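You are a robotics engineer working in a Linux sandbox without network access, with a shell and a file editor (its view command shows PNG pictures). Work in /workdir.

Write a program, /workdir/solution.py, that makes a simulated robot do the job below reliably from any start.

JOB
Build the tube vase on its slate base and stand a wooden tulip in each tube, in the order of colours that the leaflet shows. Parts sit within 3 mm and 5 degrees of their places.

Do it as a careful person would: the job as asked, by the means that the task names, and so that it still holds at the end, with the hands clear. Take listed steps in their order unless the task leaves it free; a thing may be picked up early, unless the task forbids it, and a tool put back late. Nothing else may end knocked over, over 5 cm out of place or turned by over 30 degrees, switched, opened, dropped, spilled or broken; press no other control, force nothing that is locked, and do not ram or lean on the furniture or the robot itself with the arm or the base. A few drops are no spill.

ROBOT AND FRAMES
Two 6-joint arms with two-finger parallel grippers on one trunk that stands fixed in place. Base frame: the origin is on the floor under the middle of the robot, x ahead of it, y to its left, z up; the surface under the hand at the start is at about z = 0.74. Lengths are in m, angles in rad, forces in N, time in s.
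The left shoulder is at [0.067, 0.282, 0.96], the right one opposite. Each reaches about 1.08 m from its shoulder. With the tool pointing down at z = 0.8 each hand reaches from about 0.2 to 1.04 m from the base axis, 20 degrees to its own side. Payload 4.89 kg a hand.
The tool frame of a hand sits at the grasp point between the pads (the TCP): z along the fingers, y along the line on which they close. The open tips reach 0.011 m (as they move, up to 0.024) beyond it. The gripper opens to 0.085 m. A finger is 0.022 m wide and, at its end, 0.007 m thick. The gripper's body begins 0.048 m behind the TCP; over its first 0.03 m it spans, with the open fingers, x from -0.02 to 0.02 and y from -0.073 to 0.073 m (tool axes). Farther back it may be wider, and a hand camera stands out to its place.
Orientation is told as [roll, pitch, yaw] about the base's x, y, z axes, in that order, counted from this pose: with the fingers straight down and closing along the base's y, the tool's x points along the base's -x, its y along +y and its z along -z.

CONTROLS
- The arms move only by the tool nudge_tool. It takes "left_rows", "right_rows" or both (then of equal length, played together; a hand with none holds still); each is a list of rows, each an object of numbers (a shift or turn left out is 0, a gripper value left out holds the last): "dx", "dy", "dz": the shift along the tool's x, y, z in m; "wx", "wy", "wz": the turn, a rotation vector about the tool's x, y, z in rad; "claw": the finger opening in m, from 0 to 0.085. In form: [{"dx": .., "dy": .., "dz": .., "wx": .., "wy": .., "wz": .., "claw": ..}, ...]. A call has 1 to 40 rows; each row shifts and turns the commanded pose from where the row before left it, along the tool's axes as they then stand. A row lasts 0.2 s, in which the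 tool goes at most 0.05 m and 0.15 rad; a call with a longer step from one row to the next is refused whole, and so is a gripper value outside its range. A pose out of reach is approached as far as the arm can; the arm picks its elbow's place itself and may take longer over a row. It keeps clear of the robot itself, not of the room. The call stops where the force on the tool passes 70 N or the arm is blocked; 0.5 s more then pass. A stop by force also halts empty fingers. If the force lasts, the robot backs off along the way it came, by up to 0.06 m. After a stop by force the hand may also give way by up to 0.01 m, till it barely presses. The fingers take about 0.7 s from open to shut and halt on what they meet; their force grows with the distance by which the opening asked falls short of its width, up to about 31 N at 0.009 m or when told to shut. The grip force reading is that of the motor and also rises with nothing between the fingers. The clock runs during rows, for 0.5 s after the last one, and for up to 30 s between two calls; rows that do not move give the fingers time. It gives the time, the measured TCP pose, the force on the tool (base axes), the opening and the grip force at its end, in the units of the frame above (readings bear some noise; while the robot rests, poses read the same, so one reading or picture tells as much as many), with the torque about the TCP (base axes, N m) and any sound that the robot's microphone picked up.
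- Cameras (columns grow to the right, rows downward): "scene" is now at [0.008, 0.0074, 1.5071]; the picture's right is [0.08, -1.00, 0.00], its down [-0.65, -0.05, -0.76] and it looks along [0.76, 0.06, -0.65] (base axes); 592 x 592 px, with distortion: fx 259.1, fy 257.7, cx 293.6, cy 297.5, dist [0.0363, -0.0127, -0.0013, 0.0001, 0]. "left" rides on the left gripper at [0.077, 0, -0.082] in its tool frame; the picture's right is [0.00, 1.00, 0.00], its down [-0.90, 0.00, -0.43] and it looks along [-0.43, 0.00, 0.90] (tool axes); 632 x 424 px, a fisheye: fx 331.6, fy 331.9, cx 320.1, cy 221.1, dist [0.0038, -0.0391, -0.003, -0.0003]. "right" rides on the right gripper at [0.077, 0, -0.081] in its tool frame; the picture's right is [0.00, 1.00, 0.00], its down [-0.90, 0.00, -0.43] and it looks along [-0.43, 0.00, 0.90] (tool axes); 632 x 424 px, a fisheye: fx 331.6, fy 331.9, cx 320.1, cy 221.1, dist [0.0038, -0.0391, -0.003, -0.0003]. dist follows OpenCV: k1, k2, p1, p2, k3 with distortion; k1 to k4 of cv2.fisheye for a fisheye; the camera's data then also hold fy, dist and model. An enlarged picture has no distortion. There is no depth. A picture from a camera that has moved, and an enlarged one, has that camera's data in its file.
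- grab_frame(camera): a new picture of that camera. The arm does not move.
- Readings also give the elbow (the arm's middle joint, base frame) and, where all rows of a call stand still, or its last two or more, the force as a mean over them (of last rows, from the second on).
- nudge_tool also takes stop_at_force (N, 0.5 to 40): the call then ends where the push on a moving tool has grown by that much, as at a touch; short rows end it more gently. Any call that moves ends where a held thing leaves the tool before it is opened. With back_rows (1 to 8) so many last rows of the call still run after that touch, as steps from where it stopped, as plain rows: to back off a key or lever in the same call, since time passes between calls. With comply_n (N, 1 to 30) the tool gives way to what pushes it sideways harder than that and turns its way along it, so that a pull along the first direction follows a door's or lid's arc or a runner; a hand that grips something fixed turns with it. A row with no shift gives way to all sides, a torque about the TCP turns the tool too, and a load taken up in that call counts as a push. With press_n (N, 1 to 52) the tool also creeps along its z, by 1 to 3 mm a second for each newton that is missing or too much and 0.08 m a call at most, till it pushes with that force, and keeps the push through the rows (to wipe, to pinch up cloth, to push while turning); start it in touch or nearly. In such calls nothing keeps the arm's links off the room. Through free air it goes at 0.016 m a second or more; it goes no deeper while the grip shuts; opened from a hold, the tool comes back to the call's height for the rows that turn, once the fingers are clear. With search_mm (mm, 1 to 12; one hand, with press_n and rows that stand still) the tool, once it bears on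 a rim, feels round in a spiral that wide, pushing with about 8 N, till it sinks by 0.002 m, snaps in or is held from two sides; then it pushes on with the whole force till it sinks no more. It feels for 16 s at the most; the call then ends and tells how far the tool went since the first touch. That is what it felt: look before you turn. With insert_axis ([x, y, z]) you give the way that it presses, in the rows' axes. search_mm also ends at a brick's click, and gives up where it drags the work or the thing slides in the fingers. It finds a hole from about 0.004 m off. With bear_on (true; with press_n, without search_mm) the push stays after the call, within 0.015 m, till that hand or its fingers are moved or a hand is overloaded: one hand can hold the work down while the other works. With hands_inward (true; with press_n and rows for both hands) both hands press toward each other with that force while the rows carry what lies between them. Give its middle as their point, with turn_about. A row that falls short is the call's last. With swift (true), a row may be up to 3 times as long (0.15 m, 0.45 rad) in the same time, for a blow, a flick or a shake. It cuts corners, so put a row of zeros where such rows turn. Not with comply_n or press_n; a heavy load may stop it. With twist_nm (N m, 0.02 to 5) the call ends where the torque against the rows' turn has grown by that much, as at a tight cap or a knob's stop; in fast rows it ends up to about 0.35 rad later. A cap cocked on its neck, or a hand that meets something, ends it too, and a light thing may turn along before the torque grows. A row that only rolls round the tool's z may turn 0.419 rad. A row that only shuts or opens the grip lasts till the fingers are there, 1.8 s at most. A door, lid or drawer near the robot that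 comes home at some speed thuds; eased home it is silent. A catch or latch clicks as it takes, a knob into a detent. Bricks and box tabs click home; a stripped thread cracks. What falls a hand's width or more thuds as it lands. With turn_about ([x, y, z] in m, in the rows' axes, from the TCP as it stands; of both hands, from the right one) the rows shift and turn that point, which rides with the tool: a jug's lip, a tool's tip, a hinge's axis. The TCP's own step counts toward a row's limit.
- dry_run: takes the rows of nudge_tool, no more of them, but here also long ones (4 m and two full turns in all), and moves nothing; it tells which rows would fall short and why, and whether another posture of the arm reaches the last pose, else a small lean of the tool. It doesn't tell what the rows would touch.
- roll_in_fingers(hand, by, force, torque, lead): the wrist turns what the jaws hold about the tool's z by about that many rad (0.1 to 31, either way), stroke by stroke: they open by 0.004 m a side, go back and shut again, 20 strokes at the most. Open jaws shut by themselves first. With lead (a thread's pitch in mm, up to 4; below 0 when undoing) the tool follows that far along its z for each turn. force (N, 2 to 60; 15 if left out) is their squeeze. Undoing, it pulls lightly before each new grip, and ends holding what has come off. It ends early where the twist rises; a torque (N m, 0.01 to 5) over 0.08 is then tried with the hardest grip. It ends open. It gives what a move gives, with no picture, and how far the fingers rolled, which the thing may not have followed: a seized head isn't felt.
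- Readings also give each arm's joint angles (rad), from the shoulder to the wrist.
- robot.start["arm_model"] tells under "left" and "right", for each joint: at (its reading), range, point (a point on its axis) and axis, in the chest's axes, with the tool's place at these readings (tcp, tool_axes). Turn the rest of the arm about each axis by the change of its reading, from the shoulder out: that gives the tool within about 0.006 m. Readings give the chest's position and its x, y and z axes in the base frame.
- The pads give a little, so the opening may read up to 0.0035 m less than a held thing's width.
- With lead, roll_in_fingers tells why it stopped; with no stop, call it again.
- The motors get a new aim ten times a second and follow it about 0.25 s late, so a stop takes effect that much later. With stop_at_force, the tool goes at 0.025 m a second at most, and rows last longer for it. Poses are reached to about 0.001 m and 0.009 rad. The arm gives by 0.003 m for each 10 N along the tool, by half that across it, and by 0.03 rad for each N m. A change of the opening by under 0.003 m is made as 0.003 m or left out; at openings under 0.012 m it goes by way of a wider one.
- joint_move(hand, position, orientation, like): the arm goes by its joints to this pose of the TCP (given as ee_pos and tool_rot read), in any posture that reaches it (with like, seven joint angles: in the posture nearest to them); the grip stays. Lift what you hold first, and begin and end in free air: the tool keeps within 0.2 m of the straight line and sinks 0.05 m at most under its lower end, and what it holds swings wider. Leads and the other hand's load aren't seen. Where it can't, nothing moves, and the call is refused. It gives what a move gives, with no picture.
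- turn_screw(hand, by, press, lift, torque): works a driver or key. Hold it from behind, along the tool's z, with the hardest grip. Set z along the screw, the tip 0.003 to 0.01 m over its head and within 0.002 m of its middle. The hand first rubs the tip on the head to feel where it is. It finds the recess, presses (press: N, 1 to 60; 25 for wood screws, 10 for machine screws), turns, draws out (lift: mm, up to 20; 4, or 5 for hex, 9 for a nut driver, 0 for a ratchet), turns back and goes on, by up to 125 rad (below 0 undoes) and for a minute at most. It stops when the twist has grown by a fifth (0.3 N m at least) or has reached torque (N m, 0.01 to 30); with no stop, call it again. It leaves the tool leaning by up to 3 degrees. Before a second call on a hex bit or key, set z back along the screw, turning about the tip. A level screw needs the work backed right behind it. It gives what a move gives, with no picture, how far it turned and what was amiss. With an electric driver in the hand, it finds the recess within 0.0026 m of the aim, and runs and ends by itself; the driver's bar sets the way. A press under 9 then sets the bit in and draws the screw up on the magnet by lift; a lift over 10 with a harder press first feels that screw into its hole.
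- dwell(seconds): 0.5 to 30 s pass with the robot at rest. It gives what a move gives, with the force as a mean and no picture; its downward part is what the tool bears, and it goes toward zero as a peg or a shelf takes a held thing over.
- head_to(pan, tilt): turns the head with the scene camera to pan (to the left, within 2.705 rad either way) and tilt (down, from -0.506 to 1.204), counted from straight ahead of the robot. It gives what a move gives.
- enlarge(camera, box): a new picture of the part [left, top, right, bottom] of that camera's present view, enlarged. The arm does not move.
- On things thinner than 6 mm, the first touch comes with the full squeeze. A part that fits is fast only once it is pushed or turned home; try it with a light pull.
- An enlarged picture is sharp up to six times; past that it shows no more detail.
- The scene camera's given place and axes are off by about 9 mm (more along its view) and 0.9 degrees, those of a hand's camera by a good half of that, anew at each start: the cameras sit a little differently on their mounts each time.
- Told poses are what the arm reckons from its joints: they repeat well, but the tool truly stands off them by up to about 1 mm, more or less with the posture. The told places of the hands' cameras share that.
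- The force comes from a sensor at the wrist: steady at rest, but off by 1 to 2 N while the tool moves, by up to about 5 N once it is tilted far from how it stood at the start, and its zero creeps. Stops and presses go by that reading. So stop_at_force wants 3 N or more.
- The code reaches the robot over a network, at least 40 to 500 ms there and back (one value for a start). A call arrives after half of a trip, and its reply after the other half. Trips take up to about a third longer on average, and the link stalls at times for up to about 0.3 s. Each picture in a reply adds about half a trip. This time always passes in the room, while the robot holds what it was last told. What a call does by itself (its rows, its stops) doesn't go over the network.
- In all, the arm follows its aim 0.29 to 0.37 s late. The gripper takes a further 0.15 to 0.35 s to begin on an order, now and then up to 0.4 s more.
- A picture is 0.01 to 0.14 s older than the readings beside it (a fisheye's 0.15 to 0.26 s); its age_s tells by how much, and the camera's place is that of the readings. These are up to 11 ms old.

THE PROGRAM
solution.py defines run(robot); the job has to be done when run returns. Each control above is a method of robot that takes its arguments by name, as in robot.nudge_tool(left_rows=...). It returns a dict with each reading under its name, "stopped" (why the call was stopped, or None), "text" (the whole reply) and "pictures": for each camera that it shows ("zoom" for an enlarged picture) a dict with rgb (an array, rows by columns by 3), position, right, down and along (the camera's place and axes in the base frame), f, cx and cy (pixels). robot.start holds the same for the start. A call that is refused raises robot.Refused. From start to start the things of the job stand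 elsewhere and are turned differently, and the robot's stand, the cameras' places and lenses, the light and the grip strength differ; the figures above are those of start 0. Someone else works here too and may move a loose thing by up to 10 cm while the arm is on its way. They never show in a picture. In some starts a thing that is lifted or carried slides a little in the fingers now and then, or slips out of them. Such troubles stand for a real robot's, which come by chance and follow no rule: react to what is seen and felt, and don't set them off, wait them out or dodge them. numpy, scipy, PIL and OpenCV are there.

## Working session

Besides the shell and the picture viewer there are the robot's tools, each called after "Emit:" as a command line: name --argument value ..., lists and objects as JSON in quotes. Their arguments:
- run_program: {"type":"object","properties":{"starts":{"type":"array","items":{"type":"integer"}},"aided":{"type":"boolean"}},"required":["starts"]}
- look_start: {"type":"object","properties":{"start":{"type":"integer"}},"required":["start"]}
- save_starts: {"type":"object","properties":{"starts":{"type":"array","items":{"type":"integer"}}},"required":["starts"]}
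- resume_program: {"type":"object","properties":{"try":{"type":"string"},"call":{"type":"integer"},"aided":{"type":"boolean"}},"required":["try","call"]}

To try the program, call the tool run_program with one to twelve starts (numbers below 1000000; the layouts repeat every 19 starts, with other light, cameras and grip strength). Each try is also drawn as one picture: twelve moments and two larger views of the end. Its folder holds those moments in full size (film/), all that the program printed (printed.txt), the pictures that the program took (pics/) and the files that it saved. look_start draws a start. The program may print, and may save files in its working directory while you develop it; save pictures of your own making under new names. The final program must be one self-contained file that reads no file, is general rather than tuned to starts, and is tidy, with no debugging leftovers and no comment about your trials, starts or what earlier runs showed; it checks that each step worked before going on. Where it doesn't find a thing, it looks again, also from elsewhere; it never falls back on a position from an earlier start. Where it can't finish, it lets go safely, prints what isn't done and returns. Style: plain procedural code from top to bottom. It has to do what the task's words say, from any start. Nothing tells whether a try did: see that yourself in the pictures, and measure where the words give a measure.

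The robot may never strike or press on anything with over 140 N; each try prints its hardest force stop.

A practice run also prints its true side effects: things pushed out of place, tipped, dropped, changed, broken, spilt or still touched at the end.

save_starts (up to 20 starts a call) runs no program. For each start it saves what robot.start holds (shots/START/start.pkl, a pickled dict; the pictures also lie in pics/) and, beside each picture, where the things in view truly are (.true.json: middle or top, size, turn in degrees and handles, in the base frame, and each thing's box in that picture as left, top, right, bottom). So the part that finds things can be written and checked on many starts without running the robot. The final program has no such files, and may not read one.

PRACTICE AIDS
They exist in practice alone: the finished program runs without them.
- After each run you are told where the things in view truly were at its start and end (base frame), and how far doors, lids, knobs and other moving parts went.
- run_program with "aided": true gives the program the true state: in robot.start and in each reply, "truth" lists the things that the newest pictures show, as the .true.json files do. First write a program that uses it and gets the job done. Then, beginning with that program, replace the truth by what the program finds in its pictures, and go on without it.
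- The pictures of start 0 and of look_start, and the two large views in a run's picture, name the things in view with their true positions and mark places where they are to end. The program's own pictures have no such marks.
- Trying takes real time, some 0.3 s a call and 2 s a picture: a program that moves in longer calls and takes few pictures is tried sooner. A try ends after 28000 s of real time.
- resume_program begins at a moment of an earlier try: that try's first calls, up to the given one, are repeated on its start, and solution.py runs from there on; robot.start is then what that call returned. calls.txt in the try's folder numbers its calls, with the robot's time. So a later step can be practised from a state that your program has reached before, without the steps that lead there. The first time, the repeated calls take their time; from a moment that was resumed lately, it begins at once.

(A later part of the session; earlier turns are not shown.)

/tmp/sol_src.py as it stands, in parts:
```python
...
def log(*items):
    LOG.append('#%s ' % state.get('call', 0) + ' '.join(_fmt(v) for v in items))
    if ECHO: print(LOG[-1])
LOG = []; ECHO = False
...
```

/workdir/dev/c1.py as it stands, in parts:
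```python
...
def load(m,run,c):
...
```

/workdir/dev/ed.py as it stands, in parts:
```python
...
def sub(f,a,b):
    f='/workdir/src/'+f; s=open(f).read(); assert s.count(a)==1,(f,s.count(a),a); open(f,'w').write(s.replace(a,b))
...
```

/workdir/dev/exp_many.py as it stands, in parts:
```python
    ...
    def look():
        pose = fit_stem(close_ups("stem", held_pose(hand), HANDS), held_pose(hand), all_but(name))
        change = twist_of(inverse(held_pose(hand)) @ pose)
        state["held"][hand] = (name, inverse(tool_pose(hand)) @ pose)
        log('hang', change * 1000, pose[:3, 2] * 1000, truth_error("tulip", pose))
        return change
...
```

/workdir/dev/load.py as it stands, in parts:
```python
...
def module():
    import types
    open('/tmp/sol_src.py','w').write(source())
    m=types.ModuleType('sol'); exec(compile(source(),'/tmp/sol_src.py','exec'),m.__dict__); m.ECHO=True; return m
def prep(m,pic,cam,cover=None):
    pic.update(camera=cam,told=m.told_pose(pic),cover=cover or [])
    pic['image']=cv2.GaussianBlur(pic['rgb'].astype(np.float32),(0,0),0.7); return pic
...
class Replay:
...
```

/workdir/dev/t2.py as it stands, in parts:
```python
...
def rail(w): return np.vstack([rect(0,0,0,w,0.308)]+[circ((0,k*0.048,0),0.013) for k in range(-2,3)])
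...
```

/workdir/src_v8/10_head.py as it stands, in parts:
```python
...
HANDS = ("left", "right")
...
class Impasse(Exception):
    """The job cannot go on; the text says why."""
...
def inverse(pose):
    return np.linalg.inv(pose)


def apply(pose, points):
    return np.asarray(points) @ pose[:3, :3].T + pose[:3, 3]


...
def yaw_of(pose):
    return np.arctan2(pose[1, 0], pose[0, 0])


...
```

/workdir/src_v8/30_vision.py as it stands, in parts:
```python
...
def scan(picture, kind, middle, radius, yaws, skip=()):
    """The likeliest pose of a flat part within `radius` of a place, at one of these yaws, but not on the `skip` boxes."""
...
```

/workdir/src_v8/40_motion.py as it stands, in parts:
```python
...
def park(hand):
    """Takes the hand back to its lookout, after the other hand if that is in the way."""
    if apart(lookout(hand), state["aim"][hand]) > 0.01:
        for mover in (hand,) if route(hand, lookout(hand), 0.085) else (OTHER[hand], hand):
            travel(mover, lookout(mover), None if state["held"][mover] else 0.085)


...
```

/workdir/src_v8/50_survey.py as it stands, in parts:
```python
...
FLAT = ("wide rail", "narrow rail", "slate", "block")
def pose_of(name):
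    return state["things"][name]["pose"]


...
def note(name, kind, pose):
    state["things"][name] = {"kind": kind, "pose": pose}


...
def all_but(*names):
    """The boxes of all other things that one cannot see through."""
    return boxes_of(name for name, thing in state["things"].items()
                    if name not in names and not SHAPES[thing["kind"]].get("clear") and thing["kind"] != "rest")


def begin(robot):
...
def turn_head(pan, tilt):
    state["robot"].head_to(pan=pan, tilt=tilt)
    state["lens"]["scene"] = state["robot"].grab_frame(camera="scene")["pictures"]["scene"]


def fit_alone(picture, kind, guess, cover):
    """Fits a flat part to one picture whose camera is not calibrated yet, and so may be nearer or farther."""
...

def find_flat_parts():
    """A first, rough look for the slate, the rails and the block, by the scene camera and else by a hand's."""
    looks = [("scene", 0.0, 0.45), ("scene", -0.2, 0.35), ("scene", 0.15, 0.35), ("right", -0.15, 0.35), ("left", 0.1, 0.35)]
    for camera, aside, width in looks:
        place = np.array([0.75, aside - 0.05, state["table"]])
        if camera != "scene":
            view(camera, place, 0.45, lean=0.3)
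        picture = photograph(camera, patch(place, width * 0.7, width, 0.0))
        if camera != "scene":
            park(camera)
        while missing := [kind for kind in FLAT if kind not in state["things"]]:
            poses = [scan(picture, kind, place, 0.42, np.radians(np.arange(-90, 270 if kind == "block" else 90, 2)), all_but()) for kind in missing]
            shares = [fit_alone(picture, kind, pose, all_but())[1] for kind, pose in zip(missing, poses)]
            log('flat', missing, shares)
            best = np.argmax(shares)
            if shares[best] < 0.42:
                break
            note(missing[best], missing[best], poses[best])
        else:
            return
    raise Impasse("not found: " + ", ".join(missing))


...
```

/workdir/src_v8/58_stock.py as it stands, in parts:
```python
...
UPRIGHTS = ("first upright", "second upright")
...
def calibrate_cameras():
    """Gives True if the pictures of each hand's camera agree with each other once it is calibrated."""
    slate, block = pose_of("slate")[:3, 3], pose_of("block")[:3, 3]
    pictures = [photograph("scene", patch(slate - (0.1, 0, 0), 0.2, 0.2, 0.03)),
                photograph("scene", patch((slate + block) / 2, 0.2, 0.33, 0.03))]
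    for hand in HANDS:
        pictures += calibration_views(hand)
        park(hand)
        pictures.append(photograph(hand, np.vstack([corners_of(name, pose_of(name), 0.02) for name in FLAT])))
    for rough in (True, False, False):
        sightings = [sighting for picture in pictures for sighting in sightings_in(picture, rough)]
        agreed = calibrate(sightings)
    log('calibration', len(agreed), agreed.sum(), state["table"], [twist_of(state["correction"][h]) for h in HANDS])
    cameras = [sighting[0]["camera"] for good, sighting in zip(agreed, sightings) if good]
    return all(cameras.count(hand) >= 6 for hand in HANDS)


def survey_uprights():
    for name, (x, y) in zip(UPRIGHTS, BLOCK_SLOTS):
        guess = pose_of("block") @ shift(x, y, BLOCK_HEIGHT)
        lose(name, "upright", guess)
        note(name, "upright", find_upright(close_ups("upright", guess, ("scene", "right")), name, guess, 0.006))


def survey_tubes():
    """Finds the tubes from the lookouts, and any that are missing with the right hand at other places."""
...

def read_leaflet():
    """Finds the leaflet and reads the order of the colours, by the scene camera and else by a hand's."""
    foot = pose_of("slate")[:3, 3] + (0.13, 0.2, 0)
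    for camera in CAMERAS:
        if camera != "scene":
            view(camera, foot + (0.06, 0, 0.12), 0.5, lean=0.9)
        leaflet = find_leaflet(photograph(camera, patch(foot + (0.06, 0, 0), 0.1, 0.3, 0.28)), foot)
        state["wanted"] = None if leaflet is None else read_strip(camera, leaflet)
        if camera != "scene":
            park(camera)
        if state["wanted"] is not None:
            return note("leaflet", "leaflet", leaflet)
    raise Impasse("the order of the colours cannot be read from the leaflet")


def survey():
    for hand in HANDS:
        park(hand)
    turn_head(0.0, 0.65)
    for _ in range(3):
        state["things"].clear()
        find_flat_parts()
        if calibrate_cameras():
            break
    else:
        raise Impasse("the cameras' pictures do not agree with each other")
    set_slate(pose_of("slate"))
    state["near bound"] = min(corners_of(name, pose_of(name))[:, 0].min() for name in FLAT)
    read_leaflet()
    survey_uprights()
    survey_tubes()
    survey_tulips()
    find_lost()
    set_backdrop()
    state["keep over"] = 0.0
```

View /workdir/v/a.png

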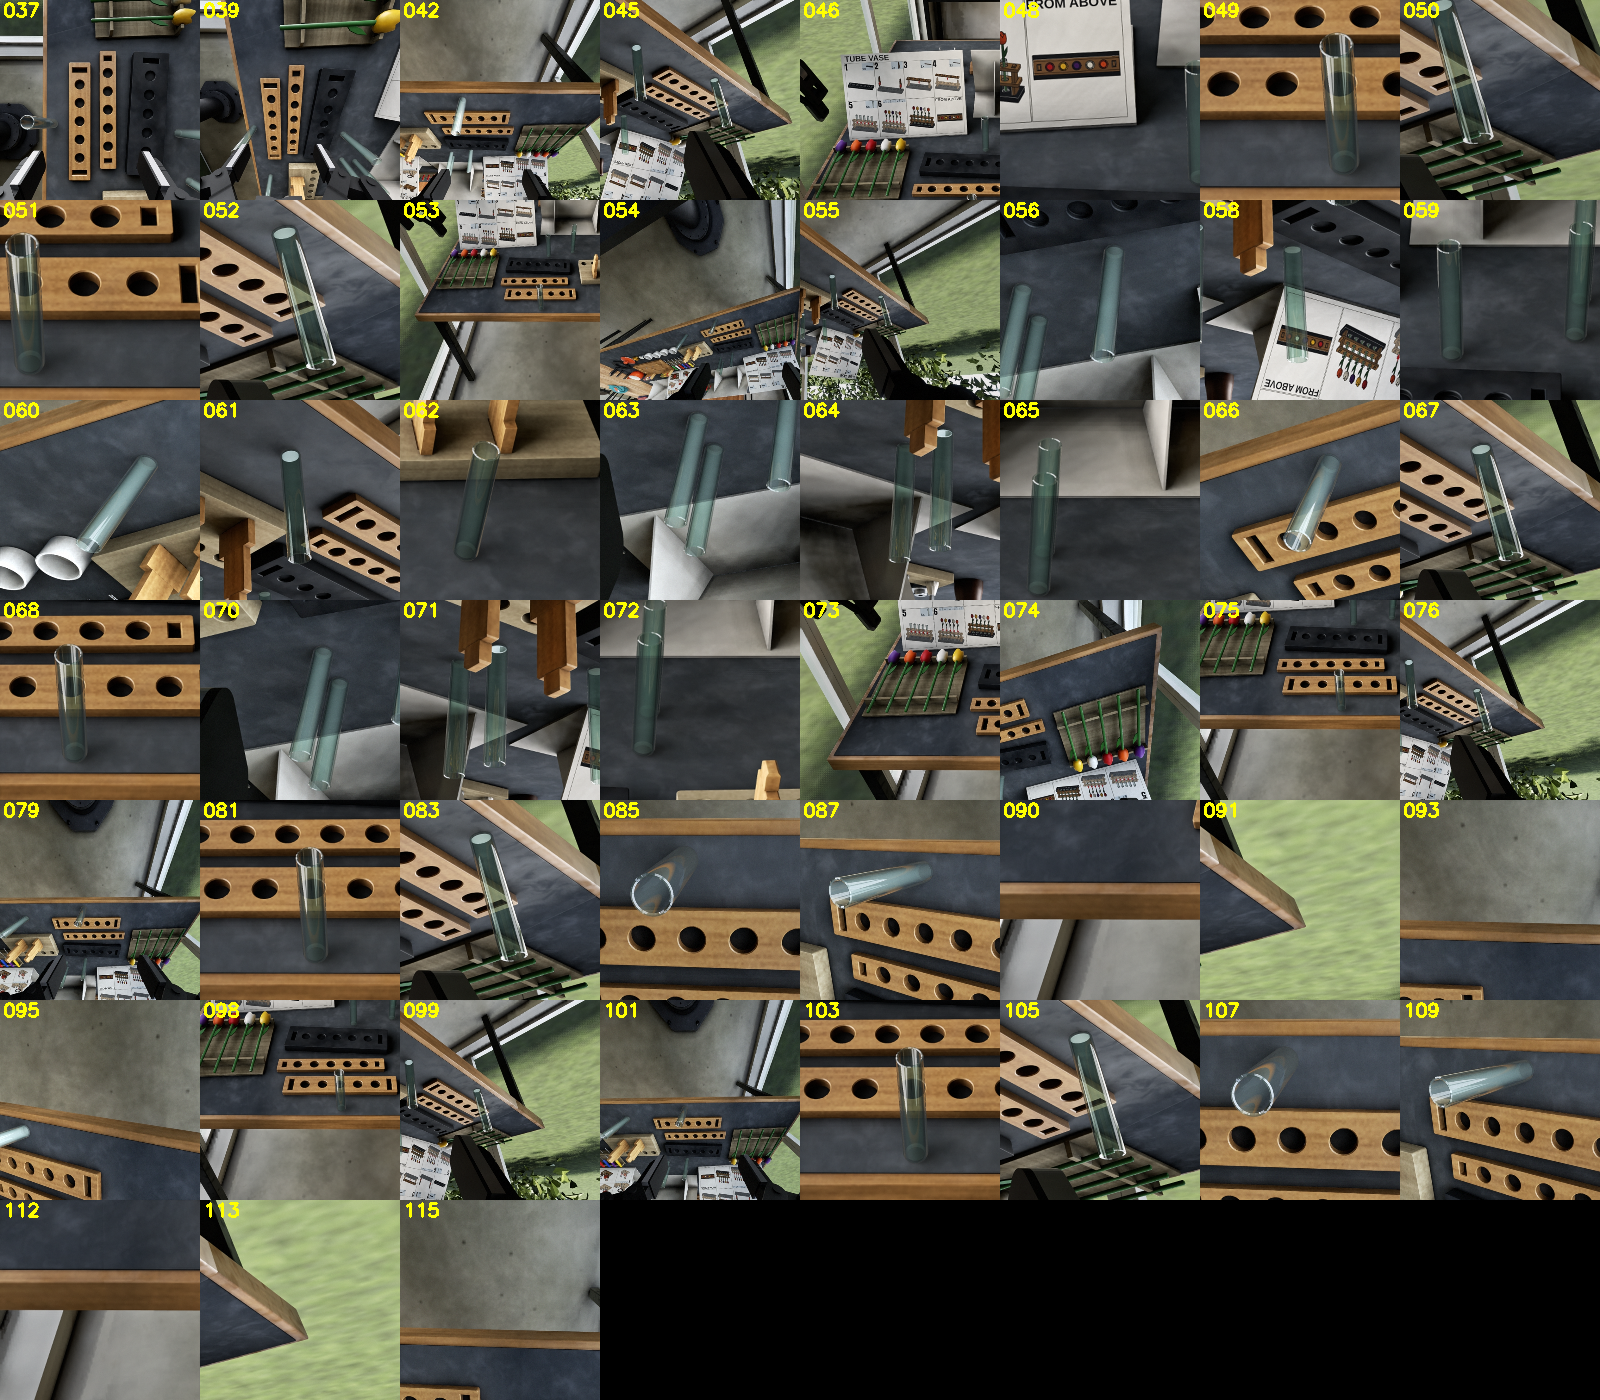

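```bash
cd /workdir; cat src/30_vision.py; cat runs/053_start199/pics/006_zoom.json | head -c 900
```

```text
# ---------------------------------------------------------------------------------------------
# Pictures
# ---------------------------------------------------------------------------------------------

def told_pose(picture):
    pose = shift(*picture["position"])
    u, _, v = np.linalg.svd(np.array([picture["right"], picture["down"], picture["along"]]).T)
    pose[:3, :3] = u @ v
    return pose


def camera_pose(picture):
    """Where the camera truly was: its told pose, corrected for how it sits on its mount."""
    return picture["told"] @ state["correction"][picture["camera"]]


def to_pixels(picture, points):
    local = apply(inverse(camera_pose(picture)), points)
    return local[..., :2] / np.maximum(local[..., 2:], 1e-3) * picture["f"] + (picture["cx"], picture["cy"])


def in_view(picture, pixels, border=3):
    return ((pixels > border) & (pixels < np.array(picture["rgb"].shape[1::-1]) - 1 - border)).all(axis=-1)


def sample(image, pixels):
    """The image's values at any array of pixel places; zero outside it."""
    flat = pixels.reshape(-1, 2).astype(np.float32)
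    grid = np.pad(flat, ((0, -len(flat) % 1024), (0, 0))).reshape(-1, 1024, 2)
    values = cv2.remap(image, grid, None, cv2.INTER_LINEAR).reshape(-1, *image.shape[2:])
    return values[:len(flat)].reshape(pixels.shape[:-1] + image.shape[2:])


def photograph(camera, points):
    """An enlarged picture that takes in these points."""
    lens = state["lens"][camera]
    pose = told_pose(lens) if camera == "scene" else tool_pose(camera) @ state["mount"][camera]
    local = apply(inverse(pose @ state["correction"][camera]), points)
    radius = np.hypot(local[:, 0], local[:, 1]) + 1e-9
    off_axis = np.arctan2(radius, local[:, 2])
    spread = np.tan(np.minimum(off_axis, 1.2)) if camera == "scene" else off_axis
    pixels = local[:, :2] * (spread / radius)[:, None] * lens["f"] + (lens["cx"], lens["cy"])
    size = np.array(lens["rgb"].shape[1::-1])
    low = np.clip(pixels.min(axis=0), 0, size - 40)
    high = np.clip(pixels.max(axis=0), low + 40, size)
    picture = state["robot"].enlarge(camera=camera, box=[int(v) for v in (*low, *high)])["pictures"]["zoom"]
    picture.update(camera=camera, told=told_pose(picture), cover=covering_boxes(camera))
    picture["image"] = cv2.GaussianBlur(picture["rgb"].astype(np.float32), (0, 0), 0.7)
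    return picture


def around(middle, radius):
    """Six points at this distance round a place."""
    return np.asarray(middle) + radius * np.vstack([np.eye(3), -np.eye(3)])


def corners_of(kind, pose, margin=0.0):
    boxes = SHAPES[kind]["boxes"]
    halves = boxes[:, 3:6] + boxes[:, 6:] * (1, 1, 0) + margin
    signs = np.array(list(itertools.product((-1, 1), repeat=3)))
    return apply(pose, (boxes[:, None, :3] + halves[:, None] * signs).reshape(-1, 3))


def placed_boxes(kind, pose):
    """A thing's bulk as a list of (pose, half sizes, rounding)."""
    return [(pose @ shift(*box[:3]), box[3:6], box[6]) for box in SHAPES[kind]["boxes"]]


def covering_boxes(camera, hands=HANDS):
    """The grippers and arms as they now stand, for what they hide from this camera."""
    boxes = []
    for hand in hands:
        tool, gap = tool_pose(hand), finger_gap(hand)
        tips = finger_reach(gap)
        for side in (-1, 1):
            boxes.append((tool @ shift(0, side * (gap / 2 + 0.004), tips - 0.019), np.array([0.012, 0.0055, 0.021]), 0))
            boxes.append((tool @ shift(0, side * (gap / 2 + 0.016), tips - 0.05), np.array([0.015, 0.018, 0.016]), 0))
        boxes.append((tool @ shift(z=-0.075), np.array([0.02, 0.045 + gap / 3, 0.026]), 0))
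        if hand != camera:
            boxes.append((tool @ shift(z=-0.16), np.array([0.0, 0.0, 0.075]), 0.05))
            boxes.append((tool @ shift(0.07, 0, -0.097), np.array([0.035, 0.018, 0.022]), 0))
            boxes += [(shift(*ball[:3]), np.full(3, 0.048), 0) for ball in arm_balls(hand, tool[None])[0][0]]
    return boxes


def hidden(eye, points, boxes):
    """Which of the points lie behind one of the boxes, seen from the eye."""
    result = np.zeros(len(points), bool)
    for pose, half, rounding in boxes:
        back = inverse(pose)
        half = half + np.array([0.7, 0.7, 0.0]) * rounding - 0.0004
        start = apply(back, eye)
        rays = apply(back, points) - start + 1e-9
        first, second = (-half - start) / rays, (half - start) / rays
        enter, leave = np.minimum(first, second).max(axis=1), np.maximum(first, second).min(axis=1)
        result |= (enter < leave) & (enter < 1) & (leave > 0)
    return result


def edges_facing(kind, eye):
    """The edge points of a shape that can be seen from an eye in its own frame."""
    shape = SHAPES[kind]
    edges = shape["edges"]
    for (*ends, spacing), side in itertools.product(shape.get("profile", ()), (-1, 1)):
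        (radius, z), (widening, rise) = ends[0], np.subtract(ends[1], ends[0])
        grazing = (radius + (eye[2] - z) * widening / rise) / np.hypot(eye[0], eye[1])
        if abs(grazing) < 1:
            bearing = np.arctan2(eye[1], eye[0]) + side * np.arccos(grazing)
            flank = [(radius * np.cos(bearing), radius * np.sin(bearing), z) for radius, z in ends]
            edges = np.vstack([edges, line(*flank, spacing, 0.0006)])
    if "profile" in shape or shape.get("clear"):
        return edges
    return edges[~hidden(eye, edges[:, :3], placed_boxes(kind, np.eye(4)))]


def visible_edges(picture, kind, pose, cover=()):
    """Points and directions, in the base frame, of a thing's edges that this picture should show."""
    eye = camera_pose(picture)[:3, 3]
    edges = edges_facing(kind, apply(inverse(pose), eye))
    points, directions = apply(pose, edges[:, :3]), edges[:, 3:] @ pose[:3, :3].T
    keep = in_view(picture, to_pixels(picture, points)) & ~hidden(eye, points, picture["cover"] + list(cover))
    return points[keep], directions[keep]


# ---------------------------------------------------------------------------------------------
# Matching a shape to pictures
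# ---------------------------------------------------------------------------------------------

def edge_field(image, blur, weight=1.0):
    """The direction of the edges as (cos, sin) of twice their angle; faint edges count almost as strong ones."""
    lifted = np.sqrt(image + 6.0)
    dx = cv2.Sobel(lifted, cv2.CV_32F, 1, 0) / 8
    dy = cv2.Sobel(lifted, cv2.CV_32F, 0, 1) / 8
    xx, yy, xy = (dx * dx).sum(axis=2), (dy * dy).sum(axis=2), (dx * dy).sum(axis=2)
    strength = xx + yy
    field = np.dstack([yy - xx, -2 * xy]) * (weight / (strength + max(0.004, 6 * np.median(strength))))[..., None]
    return cv2.GaussianBlur(field, (0, 0), blur) - cv2.GaussianBlur(field, (0, 0), 2.5 * blur + 2)


def agreement(picture, points, directions, moves, tolerance):
    """For each move of these edge points, and for each point, how well it then lies on an edge of the picture."""
    distance = np.median(apply(inverse(camera_pose(picture)), points)[:, 2])
    blur = round(max(0.8, tolerance * picture["f"] / distance) * 2) / 2
    if ("field", blur) not in picture:
        picture["field", blur] = edge_field(picture["image"], blur, picture.get("weight", 1.0))
    to_camera = (inverse(camera_pose(picture)) @ moves).astype(np.float32)
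    axes = to_camera[:, :3, :3].transpose(0, 2, 1)
    local, along = points.astype(np.float32) @ axes + to_camera[:, None, :3, 3], directions.astype(np.float32) @ axes
    flat = local[..., :2] / np.maximum(local[..., 2:], 1e-3)
    x, y = np.moveaxis(along[..., :2] - flat * along[..., 2:], -1, 0)
    field = sample(picture["field", blur], flat * picture["f"] + (picture["cx"], picture["cy"]))
    return (field[..., 0] * (x * x - y * y) + field[..., 1] * 2 * x * y) / (x * x + y * y + 1e-9)


def greenness(image):
    red, green, blue = np.moveaxis(image + 8, -1, 0)
    return np.clip(np.log(green / np.maximum(red, blue)) / 0.25, 0, 1)


def stem_tints(picture, guess, poses, cover, spacing):
    """For each of many poses of a tulip near a guess, how green the picture is along what it shows of the stem."""
    heights = np.arange(0.003, HEAD[0][1], spacing)[:, None]
    stem = guess[:3, 3] + heights * guess[:3, 2]
    shown = in_view(picture, to_pixels(picture, stem)) & ~hidden(camera_pose(picture)[:3, 3], stem, picture["cover"] + list(cover))
    if "green" not in picture:
        picture["green"] = greenness(picture["image"])
    if not shown.any():
        return np.zeros((len(poses), 0))
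    return sample(picture["green"], to_pixels(picture, poses[:, None, :3, 3] + heights[shown] * poses[:, None, :3, 2]))


def likeness(picture, kind, guess, poses, tolerance, cover=()):
    """For each of many poses near a guess, how well the shape's edges lie on the picture's, and a tulip's stem on green."""
    points, directions = visible_edges(picture, kind, guess, cover)
    if len(points) < 20:
        return np.zeros(len(poses))
    some, scores = slice(None, None, 1 + len(points) // 220), []
    for batch in np.array_split(poses, 1 + len(poses) // 2000):
        scores.append(agreement(picture, points[some], directions[some], batch @ inverse(guess), tolerance).mean(axis=1))
        if kind in ("tulip", "stem"):
            tints = stem_tints(picture, guess, batch, cover, 0.008)
            scores[-1] += 0.2 * (tints - 0.5).sum(axis=1) / max(8, tints.shape[1])
    return np.concatenate(scores)


def poses_round(kind, pose, pivot, ranges, tolerance):
    """A grid of poses round `pose`; `ranges` gives its reach along and about the pivot's axes."""
    lever = np.linalg.norm(corners_of(kind, inverse(pivot) @ pose), axis=1).max()
    steps = 1.6 * tolerance * np.array([1, 1, 1, 1 / lever, 1 / lever, 1 / lever])
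    axes = [np.arange(-int(r / s), int(r / s) + 1) * s for r, s in zip(ranges, steps)]
    twists = np.stack(np.meshgrid(*axes, indexing="ij"), axis=-1).reshape(-1, 6)
    moves = np.tile(np.eye(4), (len(twists), 1, 1))
    moves[:, :3, 3], moves[:, :3, :3] = twists[:, :3], Rotation.from_rotvec(twists[:, 3:]).as_matrix()
    return pivot @ moves @ inverse(pivot) @ pose


def search(pictures, kind, pose, pivot, ranges, tolerance, cover=()):
    """The pose of such a grid that suits the pictures best."""
    poses = poses_round(kind, pose, pivot, ranges, tolerance)
    return poses[np.argmax(sum(likeness(picture, kind, pose, poses, tolerance, cover) for picture in pictures))]


def edge_offsets(picture, kind, pose, reach, cover):
    """For each visible edge point: the point, the way across the edge, and how far the pictured edge lies that way."""
    points, directions = visible_edges(picture, kind, pose, cover)
    if len(points) < 10:
        return np.zeros((0, 3)), np.zeros((0, 3)), np.zeros(0), np.zeros(0)
    camera = camera_pose(picture)
    local, along = apply(inverse(camera), points), directions @ camera[:3, :3]
    flat = local[:, :2] / local[:, 2:]
    tangent = unit(along[:, :2] - flat * along[:, 2:])
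    normal = tangent[:, ::-1] * (-1, 1)
    pixel_size = local[:, 2] / picture["f"]
    span = max(1.5, reach / np.median(pixel_size))
    across = np.arange(-np.ceil(span) - 1.5, np.ceil(span) + 1.6, 0.5)
    places = (flat * picture["f"] + (picture["cx"], picture["cy"]))[:, None] + across[:, None] * normal[:, None]
    profile = np.sqrt(sum(sample(picture["image"], places + o * tangent[:, None]) for o in (-2, -1, 0, 1, 2)) / 5 + 6)
    slope = np.linalg.norm(profile[:, 2:] - profile[:, :-2], axis=2)
    before, here, after, across = slope[:, :-2], slope[:, 1:-1], slope[:, 2:], across[2:-2]
    merit = here * (here >= before) * (here > after) * np.exp(-0.5 * (across / span) ** 2)
    best = np.arange(len(points)), merit.argmax(axis=1)
    found = across[best[1]] + 0.25 * (before - after)[best] / np.minimum((before - 2 * here + after)[best], -1e-6)
    trust = (merit[best] > 0) * here[best] ** 2 / (here[best] ** 2 + 0.1 ** 2)
    ways = unit(np.c_[normal, -(normal * flat).sum(axis=1)])
    offsets = np.where(trust > 0, found, 0) * pixel_size * np.hypot(ways[:, 0], ways[:, 1])
    return points, ways @ camera[:3, :3].T, offsets, trust


def refine(pictures, kind, pose, pivot, slack, cover=(), reaches=(0.003, 0.002, 0.0013, 0.001, 0.001)):
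    """Fits the pose to the edges; `slack` is how far it may stray along and about the pivot's axes.

    Gives the pose, the share of the edges that it explains, and the fit's information matrix.
    """
    back, total = inverse(pivot), np.zeros(6)
    stiffness = np.diag(1 / np.maximum(slack, 1e-6) ** 2)
    share, information = 0.0, np.zeros((6, 6))
    for reach in reaches:
        parts = [edge_offsets(picture, kind, pose, reach, cover) for picture in pictures]
        points, ways, offsets, trust = (np.concatenate(part) for part in zip(*parts))
        if len(points) < 20:
            return pose, 0.0, information
        ways = ways @ pivot[:3, :3]
        jacobian = np.hstack([ways, np.cross(apply(back, points), ways)])
        change = np.zeros(6)
        for scale in (reach / 2, reach / 3, reach / 3):
            weights = trust / (1 + ((offsets - jacobian @ change) / scale) ** 2) / 0.001 ** 2
            information = jacobian.T @ (jacobian * weights[:, None])
            change = np.linalg.solve(information + stiffness, jacobian.T @ (weights * offsets) - stiffness @ total)
        total += change
        pose = pivot @ step_of(change) @ back @ pose
        share = np.mean(trust * (np.abs(offsets - jacobian @ change) < 0.0006))
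    return pose, share, information


def top_view(picture, middle, height, radius, cell):
    """The level plane at this height, as seen from above, with x along the rows and y along the columns."""
    offsets = np.arange(-int(radius / cell), int(radius / cell) + 1) * cell
    x, y = np.meshgrid(middle[0] + offsets, middle[1] + offsets, indexing="ij")
    points = np.dstack([x, y, np.full_like(x, height)])
    pixels = to_pixels(picture, points)
    fineness = cell * picture["f"] / np.linalg.norm(camera_pose(picture)[:3, 3] - (*middle[:2], height))
    image = cv2.GaussianBlur(picture["image"], (0, 0), max(0.3, 0.35 * fineness))
    return sample(image, pixels), in_view(picture, pixels), points


def scan(picture, kind, middle, radius, yaws, skip=()):
    """The likeliest pose of a flat part within `radius` of a place, at one of these yaws, but not on the `skip` boxes."""
    shape, cell = SHAPES[kind], 0.002
    edges = shape["edges"][np.abs(shape["edges"][:, 2] - shape["height"]) < 1e-6]
    image, inside, points = top_view(picture, middle, state["table"] + shape["height"], radius + 0.17, cell)
    field = edge_field(np.where(inside[..., None], image, picture["image"].mean(axis=(0, 1))), 0.9)
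    eye = camera_pose(picture)[:3, 3]
    free = ~hidden(eye, 2 * points.reshape(-1, 3) - eye, skip).reshape(inside.shape)
    field *= cv2.erode((inside & free).astype(np.float32), np.ones((5, 5)))[..., None]
    size = (cv2.getOptimalDFTSize(len(field)),) * 2
    spectra = [np.fft.rfft2(field[..., k], size) for k in range(2)]
    near = np.linalg.norm(points[..., :2] - middle[:2], axis=2) < radius
    best = (-1.0, None)
    for yaw in yaws:
        spin = turn(z=yaw)
        cells = tuple(np.round(apply(spin, edges[:, :3])[:, :2] / cell).astype(int).T)
        along = edges[:, 3:] @ spin[:3, :3].T
        total = 0
        for spectrum, values in zip(spectra, (along[:, 1] ** 2 - along[:, 0] ** 2, 2 * along[:, 0] * along[:, 1])):
            pattern = np.zeros(size, np.float32)
            np.add.at(pattern, cells, values / len(edges))
            total = total + spectrum * np.conj(np.fft.rfft2(pattern))
        scores = np.fft.irfft2(total, size)[:len(field), :len(field)] * near
        at = np.unravel_index(scores.argmax(), scores.shape)
        if scores[at] > best[0]:
            best = (scores[at], shift(*points[at][:2], state["table"]) @ spin)
    return best[1]


{"position": [0.0109, 0.0001, 1.5127], "right": [0.001, -1.0, 0.0], "down": [-0.6055, -0.0006, -0.7958], "along": [0.7958, 0.0008, -0.6055], "f": 536.8, "cx": 264.1, "cy": 181.4, "age_s": 0.079}
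```

```bash
cd /workdir; sed -n 40,80p dev/load.py; grep -h "flat" runs/049*/log.txt runs/052*/log.txt | cut -c1-120 | head -40; ls -d runs/*/rec.pkl | wc -l; nproc; ls shots | tr '\n' ' '
```

```text
            out.append(p)
    return out
#5 flat (wide rail narrow rail slate block) [0.4408 0.5187 0.4592 0.3298]
#5 flat (wide rail slate block) [0.4408 0.4592 0.3686]
#5 flat (wide rail block) [0.4408 0.3686]
#5 flat (block) [0.439]
#5 flat (wide rail narrow rail slate block) [0.7126 0.6036 0.5931 0.4804]
#5 flat (narrow rail slate block) [0.6036 0.5931 0.4804]
#5 flat (slate block) [0.5931 0.4804]
#5 flat (block) [0.4804]
#5 flat (wide rail narrow rail slate block) [0.5311 0.4987 0.5131 0.4731]
#5 flat (narrow rail slate block) [0.4987 0.5131 0.4731]
#5 flat (narrow rail block) [0.4987 0.4731]
#5 flat (block) [0.4731]
#5 flat (wide rail narrow rail slate block) [0.5448 0.4927 0.2737 0.2602]
#5 flat (narrow rail slate block) [0.4927 0.5327 0.2912]
#5 flat (narrow rail block) [0.4927 0.2912]
#5 flat (block) [0.4608]
#5 flat (wide rail narrow rail slate block) [0.6315 0.5725 0.4853 0.3421]
#5 flat (narrow rail slate block) [0.5725 0.4853 0.5099]
#5 flat (slate block) [0.4853 0.5099]
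#5 flat (slate) [0.4853]
#5 flat (wide rail narrow rail slate block) [0.4755 0.5074 0.4846 0.3982]
#5 flat (wide rail slate block) [0.4755 0.4846 0.3982]
#5 flat (wide rail block) [0.4755 0.3982]
#5 flat (block) [0.3982]
#6 flat (block) [0.5237]
#5 flat (wide rail narrow rail slate block) [0.6119 0.5677 0.4951 0.4538]
#5 flat (narrow rail slate block) [0.5677 0.4951 0.4538]
#5 flat (slate block) [0.4951 0.4538]
#5 flat (block) [0.4538]
#5 flat (wide rail narrow rail slate block) [0.6588 0.6399 0.5766 0.4455]
#5 flat (narrow rail slate block) [0.6399 0.5766 0.4455]
#5 flat (slate block) [0.5766 0.4455]
#5 flat (block) [0.4455]
#5 flat (wide rail narrow rail slate block) [0.5603 0.5494 0.5543 0.3621]
#5 flat (narrow rail slate block) [0.5494 0.5543 0.1975]
#5 flat (narrow rail block) [0.5494 0.1975]
#5 flat (block) [0.4572]
#5 flat (wide rail narrow rail slate block) [0.5448 0.5499 0.5929 0.4945]
#5 flat (wide rail narrow rail block) [0.5448 0.5499 0.4945]
#5 flat (wide rail block) [0.5448 0.4945]
130
2
0 1 10 11 12 13 14 15 16 17 18 2 3 4 5 6 7 8 9 
```

```bash
cd /workdir/dev; cat > /tmp/r1.py <<'E'
import json,cv2,numpy as np
from load import *
m=module()
rp=Replay('052_start180'); m.begin(rp)
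def pic(run,n,cam='scene'):
    p=json.load(open(f'/workdir/runs/{run}/pics/{n}_zoom.json')); p['rgb']=cv2.imread(f'/workdir/runs/{run}/pics/{n}_zoom.png')[:,:,::-1].copy()
    return prep(m,p,cam)
state=m.state
for n,aside in(('006',0.0),('007',-0.2),):
    picture=pic('053_start199',n)
    place=np.array([0.75,aside-0.05,0.74])
    while missing := [kind for kind in m.FLAT if kind not in state["things"]]:
        poses = [m.scan(picture, kind, place, 0.42, np.radians(np.arange(-90, 270 if kind == "block" else 90, 2)), m.all_but()) for kind in missing]
        shares = [m.fit_alone(picture, kind, pose, m.all_but())[1] for kind, pose in zip(missing, poses)]
        print(n,[(k,np.round(p[:2,3],3),round(np.degrees(m.yaw_of(p))),round(s,2)) for k,p,s in zip(missing,poses,shares)])
        best=np.argmax(shares)
        if shares[best]<0.42: break
        m.note(missing[best],missing[best],poses[best])
E
PYTHONPATH=. python /tmp/r1.py
```

```text
Traceback (most recent call last):
  File "/tmp/r1.py", line 1, in <module>
    import json,cv2,numpy as np
ModuleNotFoundError: No module named 'cv2'
```

```bash
cd /workdir/dev; PYTHONPATH=.:$PYTHONPATH python /tmp/r1.py
```

```text
006 [('wide rail', array([0.666, 0.062]), 0, np.float32(0.59)), ('narrow rail', array([0.742, 0.092]), 0, np.float32(0.46)), ('slate', array([0.846, 0.08 ]), -4, np.float32(0.52)), ('block', array([0.68 , 0.092]), 0, np.float32(0.47))]
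006 [('narrow rail', array([0.742, 0.092]), 0, np.float32(0.46)), ('slate', array([0.846, 0.08 ]), -4, np.float32(0.52)), ('block', array([0.68, 0.09]), 0, np.float32(0.47))]
006 [('narrow rail', array([0.742, 0.092]), 0, np.float32(0.46)), ('block', array([0.68, 0.09]), 0, np.float32(0.47))]
006 [('narrow rail', array([0.544, 0.196]), 0, np.float32(0.42))]
```

```bash
cd /workdir; cp -r src src_v8b; cd dev; cat > /tmp/e.py <<'E'
from ed import sub
sub('30_vision.py','''    near = np.linalg.norm(points[..., :2] - middle[:2], axis=2) < radius
''','''    near = np.linalg.norm(points[..., :2] - middle[:2], axis=2) < radius
    for pose, half, _ in skip:
        near &= (np.abs(apply(inverse(pose), points)[..., :2]) > half[:2] + 0.8 * shape["boxes"][0, 3] - 0.005).any(axis=2)
''')
sub('50_survey.py','''def find_flat_parts():
    """A first, rough look for the slate, the rails and the block, by the scene camera and else by a hand's."""
    looks = [("scene", 0.0, 0.45), ("scene", -0.2, 0.35), ("scene", 0.15, 0.35), ("right", -0.15, 0.35), ("left", 0.1, 0.35)]
    for camera, aside, width in looks:
''','''def find_flat_parts(first):
    """A rough look for the slate, the rails and the block, from one camera after another, beginning with this look.
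    The block comes last, because two rails side by side look much like it."""
    looks = [("scene", 0.0, 0.45), ("scene", -0.2, 0.35), ("scene", 0.15, 0.35), ("right", -0.15, 0.35), ("left", 0.1, 0.35)]
    for camera, aside, width in looks[first:] + looks[:first]:
''')
sub('50_survey.py','''            best = np.argmax(shares)
            if shares[best] < 0.42:
                break
''','''            best = np.argmax([min(share, 0.42) if kind == "block" else share for kind, share in zip(missing, shares)])
            if shares[best] < 0.42:
                break
''')
E
cat ed.py; PYTHONPATH=.:$PYTHONPATH python /tmp/e.py
cat > /tmp/r2.py <<'E'
import json,cv2,numpy as np,glob,sys,os,re
cv2.setNumThreads(1)
from load import *
m=module(); m.ECHO=False
rp=Replay('052_start180')
runs={}
for d in sorted(glob.glob('/workdir/runs/*_start*')):
    n=int(d.split('start')[1]); fs=sorted(glob.glob(d+'/pics/*_zoom.json'))
    if n>=101 and fs and fs[0].endswith('006_zoom.json') and os.path.exists(d+'/pics/005_scene.json'): runs[n]=d
order=sorted(runs,reverse=True); order.remove(199); order=[199]+order
for n in order[int(sys.argv[1])::2]:
    m.begin(rp); state=m.state; out=[]
    d=runs[n]
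    for name,aside in(('006',0.0),('007',-0.2)):
        p=json.load(open(f'{d}/pics/{name}_zoom.json')); p['rgb']=cv2.imread(f'{d}/pics/{name}_zoom.png')[:,:,::-1].copy()
        picture=prep(m,p,'scene'); place=np.array([0.75,aside-0.05,0.74])
        while missing := [kind for kind in m.FLAT if kind not in state["things"]]:
            poses = [m.scan(picture, kind, place, 0.42, np.radians(np.arange(-90, 270 if kind == "block" else 90, 2)), m.all_but()) for kind in missing]
            shares = [m.fit_alone(picture, kind, pose, m.all_but())[1] for kind, pose in zip(missing, poses)]
            best = np.argmax([min(share, 0.42) if kind == "block" else share for kind, share in zip(missing, shares)])
            if shares[best]<0.42: out.append('|'); break
            m.note(missing[best],missing[best],poses[best]); out.append('%s%.2f'%(missing[best][0],shares[best]))
        else: break
    rel=''
    if 'slate' in state['things']:
        s=m.pose_of('slate')[:2,3]
        rel=' '.join('%s(%d %d %d)'%(k[0],*((m.pose_of(k)[:2,3]-s)*100),np.degrees(m.yaw_of(m.pose_of(k)))) for k in m.FLAT if k in state['things'] and k!='slate')
    print(n,n%19,' '.join(out),rel,flush=True)
E
export OMP_NUM_THREADS=1 OPENBLAS_NUM_THREADS=1; for k in 0 1; do PYTHONPATH=.:$PYTHONPATH timeout 330 python /tmp/r2.py $k > /tmp/r2_$k.txt 2>&1 & done; wait; cat /tmp/r2_0.txt /tmp/r2_1.txt | sort -k2,2n -k1,1n
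```

```text
import re
def sub(f,a,b):
    f='/workdir/src/'+f; s=open(f).read(); assert s.count(a)==1,(f,s.count(a),a); open(f,'w').write(s.replace(a,b))
def func(f,name,new):
    """replace the top-level function `name`"""
    f='/workdir/src/'+f; s=open(f).read()
    m=re.search(r'^def %s\(.*?(?=^\S|\Z)'%name,s,re.S|re.M); assert m,name
    m=re.search(r'^def %s\(.*?\n(?=\n\n\S|\n*\Z)'%name,s,re.S|re.M)
    open(f,'w').write(s[:m.start()]+(new.strip('\n')+'\n' if new.strip() else '')+(s[m.end():] if new.strip() else s[m.end():].lstrip('\n')))
133 0 w0.53 n0.53 s0.47 | b0.52 w(-23 0 10) n(-12 0 -2) b(-5 -31 -2)
152 0 s0.59 w0.57 n0.55 b0.47 w(-21 -1 12) n(-11 -1 -2) b(-4 -30 0)
171 0 w0.62 s0.57 n0.55 b0.53 w(-22 -1 12) n(-12 0 -2) b(-4 -31 0)
134 1 s0.57 w0.53 n0.52 b0.44 w(-22 1 4) n(-15 0 2) b(-3 -30 0)
153 1 s0.50 w0.46 n0.44 b0.44 w(-22 1 2) n(-15 0 2) b(-3 -30 0)
172 1 w0.65 n0.59 s0.53 b0.46 w(-22 1 2) n(-14 1 2) b(-3 -29 0)
135 2 n0.61 w0.52 s0.47 b0.43 w(-21 -8 10) n(-10 -1 2) b(-1 -32 4)
154 2 n0.56 w0.53 s0.52 b0.43 w(-20 -8 10) n(-10 -1 0) b(-2 -31 2)
173 2 w0.64 n0.58 s0.57 b0.47 w(-20 -8 10) n(-10 -1 2) b(-1 -31 2)
136 3 w0.60 s0.54 n0.51 | b0.57 w(-22 -8 2) n(-10 -1 2) b(-2 -30 0)
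155 3 w0.53 s0.50 n0.48 | b0.49 w(-23 -8 2) n(-10 -1 2) b(-2 -31 0)
174 3 s0.58 w0.55 n0.53 b0.49 w(-23 -8 2) n(-10 -1 2) b(-2 -31 0)
137 4 w0.56 s0.53 n0.53 b0.50 w(-19 -3 -4) n(-11 1 -2) b(-1 -29 0)
156 4 w0.63 n0.56 s0.51 | b0.58 w(-18 -3 -4) n(-10 1 -4) b(-1 -29 0)
175 4 w0.59 n0.59 s0.56 b0.53 w(-18 -3 -4) n(-10 0 -4) b(-1 -28 0)
138 5 s0.51 n0.50 w0.45 | b0.48 w(-20 -25 4) n(-11 0 -2) b(-2 -31 0)
157 5 s0.62 w0.61 n0.57 b0.48 w(-20 -25 2) n(-11 0 -2) b(-3 -31 0)
176 5 s0.61 n0.61 w0.58 b0.56 w(-20 -25 4) n(-11 -1 -2) b(-2 -31 0)
139 6 w0.53 n0.49 s0.48 b0.51 w(-21 -3 -2) n(-10 1 8) b(-4 -29 -2)
158 6 n0.54 w0.54 s0.50 b0.44 w(-21 -3 -2) n(-10 1 8) b(-5 -30 -2)
177 6 w0.56 s0.55 n0.55 b0.46 w(-21 -4 -2) n(-10 1 10) b(-4 -30 0)
196 6 w0.59 n0.57 s0.55 b0.50 w(-21 -3 -4) n(-10 1 6) b(-5 -29 -2)
140 7 w0.65 n0.57 s0.56 b0.52 w(-20 0 0) n(-10 -1 0) b(-3 -30 0)
159 7 n0.52 s0.46 w0.44 b0.44 w(-19 0 -2) n(-10 -1 2) b(-2 -31 0)
178 7 s0.59 n0.55 w0.54 b0.49 w(-19 0 -2) n(-10 -1 0) b(-3 -30 0)
197 7 n0.51 s0.49 w0.48 b0.44 w(-19 0 -2) n(-10 -1 0) b(-3 -30 0)
141 8 n0.60 w0.58 s0.55 b0.47 w(-19 0 -8) n(-9 0 -2) b(-3 -28 2)
160 8 w0.71 n0.60 s0.59 b0.48 w(-20 0 -8) n(-9 0 -4) b(-4 -29 2)
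179 8 w0.66 s0.60 n0.57 b0.50 w(-20 0 -8) n(-10 0 -4) b(-4 -30 2)
198 8 w0.66 s0.62 n0.59 b0.47 w(-19 0 -8) n(-9 0 -4) b(-4 -28 2)
123 9 w0.50 s0.48 n0.44 b0.48 w(-17 -1 0) n(-9 1 0) b(-3 -32 2)
142 9 w0.50 n0.49 s0.48 b0.46 w(-17 -2 0) n(-9 0 0) b(-3 -32 2)
161 9 w0.53 s0.51 n0.50 b0.47 w(-17 -1 0) n(-10 1 0) b(-4 -32 0)
180 9 w0.60 s0.49 n0.48 b0.47 w(-16 -2 0) n(-9 0 0) b(-4 -31 2)
199 9 w0.59 s0.52 n0.46 b0.45 w(-17 -1 0) n(-10 1 0) b(-4 -32 2)
124 10 s0.56 w0.53 n0.52 b0.47 w(-19 -5 2) n(-10 0 -2) b(-3 -31 -2)
143 10 w0.60 s0.57 n0.56 b0.48 w(-18 -5 4) n(-9 0 0) b(-2 -31 0)
162 10 w0.54 s0.53 n0.49 b0.46 w(-20 -5 4) n(-10 0 -2) b(-2 -33 0)
181 10 w0.54 s0.54 n0.53 b0.52 w(-19 -5 4) n(-10 0 -2) b(-2 -32 0)
200 10 s0.54 w0.49 n0.47 | b0.55 w(-19 -5 4) n(-10 0 0) b(-2 -32 0)
125 11 w0.59 n0.57 s0.53 b0.55 w(-20 -5 -2) n(-12 1 -2) b(-5 -31 0)
144 11 w0.58 n0.56 s0.48 b0.46 w(-20 -5 0) n(-12 1 0) b(-5 -31 0)
163 11 w0.63 n0.57 s0.49 b0.51 w(-20 -6 0) n(-13 0 0) b(-5 -31 0)
182 11 w0.57 n0.56 s0.48 b0.43 w(-21 -5 -2) n(-12 1 -2) b(-5 -31 0)
201 11 w0.54 n0.53 s0.50 b0.48 w(-20 -5 -2) n(-12 1 -2) b(-5 -31 0)
126 12 w0.53 n0.52 s0.42 b0.44 w(-22 0 -6) n(-12 -1 12) b(-4 -32 0)
145 12 w0.66 n0.62 s0.57 b0.47 w(-23 -1 -4) n(-12 -2 12) b(-3 -33 0)
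164 12 n0.51 s0.48 w0.48 | b0.52 w(-22 -1 -4) n(-11 -2 12) b(-3 -32 2)
183 12 n0.50 s0.49 w0.49 b0.42 w(-23 0 -6) n(-12 -2 10) b(-4 -32 -2)
202 12 s0.59 w0.56 n0.56 b0.46 w(-22 -1 -6) n(-12 -2 10) b(-4 -32 0)
127 13 n0.56 w0.53 s0.51 | b0.54 w(-21 0 4) n(-11 0 6) b(-4 -31 0)
146 13 w0.53 n0.49 s0.43 | b0.47 w(-21 0 4) n(-11 0 8) b(-4 -31 0)
165 13 w0.61 n0.57 s0.50 b0.45 w(-21 0 4) n(-11 -1 8) b(-4 -31 0)
184 13 n0.54 w0.54 s0.46 | b0.50 w(-21 0 6) n(-11 0 8) b(-3 -31 0)
203 13 n0.57 s0.51 w0.50 | b0.49 w(-21 0 4) n(-11 0 6) b(-4 -31 0)
128 14 w0.57 n0.56 s0.51 b0.50 w(-19 0 8) n(-10 0 -2) b(0 -30 0)
147 14 n0.56 w0.52 s0.49 | b0.50 w(-19 0 6) n(-10 0 -4) b(-2 -30 0)
166 14 w0.66 n0.64 s0.58 b0.45 w(-19 0 8) n(-10 0 -2) b(0 -31 0)
204 14 w0.67 s0.55 n0.52 b0.52 w(-20 0 8) n(-11 0 -2) b(-1 -31 0)
129 15 n0.58 s0.58 w0.58 b0.46 w(-19 -2 8) n(-9 -2 -2) b(-3 -35 2)
148 15 s0.67 w0.63 n0.61 b0.51 w(-19 -1 8) n(-8 -2 -2) b(-3 -35 2)
167 15 w0.57 s0.54 n0.49 | b0.50 w(-20 -1 6) n(-9 -2 -4) b(-4 -36 2)
186 15 w0.58 n0.56 s0.56 b0.50 w(-19 -2 8) n(-8 -2 -2) b(-3 -35 2)
205 15 s0.60 w0.59 n0.54 b0.54 w(-19 -1 8) n(-9 -2 -2) b(-3 -36 2)
130 16 w0.53 n0.52 s0.45 b0.46 w(-20 0 12) n(-10 -2 -2) b(-3 -31 0)
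149 16 w0.66 s0.55 n0.54 b0.49 w(-21 0 14) n(-10 -2 0) b(-2 -31 0)
168 16 n0.57 w0.55 s0.48 b0.43 w(-20 0 12) n(-10 -2 0) b(-3 -31 0)
187 16 w0.49 n0.48 s0.45 b0.43 w(-21 0 14) n(-11 -3 0) b(-2 -32 0)
131 17 w0.65 n0.57 s0.49 | b0.54 w(-20 -2 2) n(-11 0 -2) b(-1 -30 0)
150 17 w0.60 n0.58 s0.49 b0.46 w(-21 -2 2) n(-11 0 -2) b(-1 -31 0)
169 17 n0.56 w0.51 s0.50 b0.48 w(-21 -3 2) n(-11 0 0) b(0 -31 0)
132 18 n0.52 w0.50 s0.45 b0.44 w(-21 -9 4) n(-11 -3 -6) b(-2 -33 0)
151 18 w0.57 s0.56 n0.54 b0.47 w(-21 -8 4) n(-11 -3 -6) b(-2 -32 0)
170 18 n0.62 w0.51 s0.50 | b0.52 w(-21 -8 4) n(-11 -3 -6) b(-2 -33 0)
```

```bash
cd /workdir/dev; cat > /tmp/e.py <<'E'
from ed import sub
sub('58_stock.py','''    """Gives True if the pictures of each hand's camera agree with each other once it is calibrated."""''',
'''    """Gives True if enough pictures then agree with each other: of each hand's camera, of the slate and of each rail."""''')
sub('58_stock.py','''    cameras = [sighting[0]["camera"] for good, sighting in zip(agreed, sightings) if good]
    return all(cameras.count(hand) >= 6 for hand in HANDS)
''','''    cameras = [picture["camera"] for picture, *_ in itertools.compress(sightings, agreed)]
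    names = [name for _, name, *_ in itertools.compress(sightings, agreed)]
    log('agreed', [cameras.count(hand) for hand in HANDS], [names.count(name) for name in FLAT])
    return all(cameras.count(hand) >= 6 for hand in HANDS) and all(names.count(name) >= 4 for name in FLAT[:3])
''')
sub('58_stock.py','''def survey_uprights():
''','''def survey_uprights():
    """Looks for the uprights in the slots of the block. Gives True if one at least stands there."""
''')
sub('58_stock.py','''name, guess, 0.006))

''','''name, guess, 0.006))
    return any(pose_of(name) is not None for name in UPRIGHTS)

''')
sub('58_stock.py','''    for _ in range(3):
        state["things"].clear()
        find_flat_parts()
        if calibrate_cameras():
            break
    else:
        raise Impasse("the cameras' pictures do not agree with each other")
''','''    for first in (0, 2, 4):
        state["things"].clear()
        find_flat_parts(first)
        agreed = calibrate_cameras()
        if agreed and survey_uprights():
            break
    if not agreed:
        raise Impasse("the cameras' pictures do not agree with each other")
''')
sub('58_stock.py','''    read_leaflet()
    survey_uprights()
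''','''    read_leaflet()
''')
E
PYTHONPATH=.:$PYTHONPATH python /tmp/e.py
cat > /tmp/r3.py <<'E'
import cv2,numpy as np,glob,sys
cv2.setNumThreads(1)
from load import *
m=module(); m.ECHO=False
runs=[d.split('/')[-2] for d in sorted(glob.glob('/workdir/runs/049_*/rec.pkl')+glob.glob('/workdir/runs/052_*/rec.pkl'))]
for r in runs[int(sys.argv[1])::2][:6]:
    m.LOG.clear(); rp=Replay(r); m.begin(rp)
    try:
        for h in m.HANDS: m.park(h)
        m.turn_head(0.0,0.65); m.find_flat_parts(0); ok=m.calibrate_cameras()
        print(r,ok,m.LOG[-1],flush=True)
    except End as e: print(r,'END',e,flush=True)
E
export OMP_NUM_THREADS=1 OPENBLAS_NUM_THREADS=1; for k in 0 1; do PYTHONPATH=.:$PYTHONPATH timeout 130 python /tmp/r3.py $k > /tmp/r3_$k.txt 2>&1 & done; wait; cat /tmp/r3_*.txt; cd ..; grep -h "^#[0-9]* upright \[" runs/0[3-5]*/log.txt | awk '{print $NF}' | sort -n | awk '{a[NR]=$1} END{print NR,a[1],a[2],a[3],a[4],a[5],a[int(NR/2)]}'
```

```text
049_start159 True #0 agreed [20 20] [14 14 14 5]
049_start161 True #0 agreed [20 20] [14 15 14 4]
049_start163 True #0 agreed [22 20] [14 16 14 5]
049_start165 True #0 agreed [23 22] [16 16 16 4]
052_start177 True #0 agreed [24 22] [15 16 16 6]
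052_start179 True #0 agreed [23 22] [16 16 14 6]
049_start160 True #0 agreed [21 21] [15 14 14 6]
049_start162 True #0 agreed [23 21] [14 16 16 5]
049_start164 True #0 agreed [24 23] [16 16 16 6]
049_start166 True #0 agreed [23 20] [15 15 16 4]
052_start178 True #0 agreed [22 22] [16 15 16 4]
052_start180 True #0 agreed [21 21] [14 16 15 4]
80 0.8123 0.8313 0.8417 0.842 0.8475 0.9035
```

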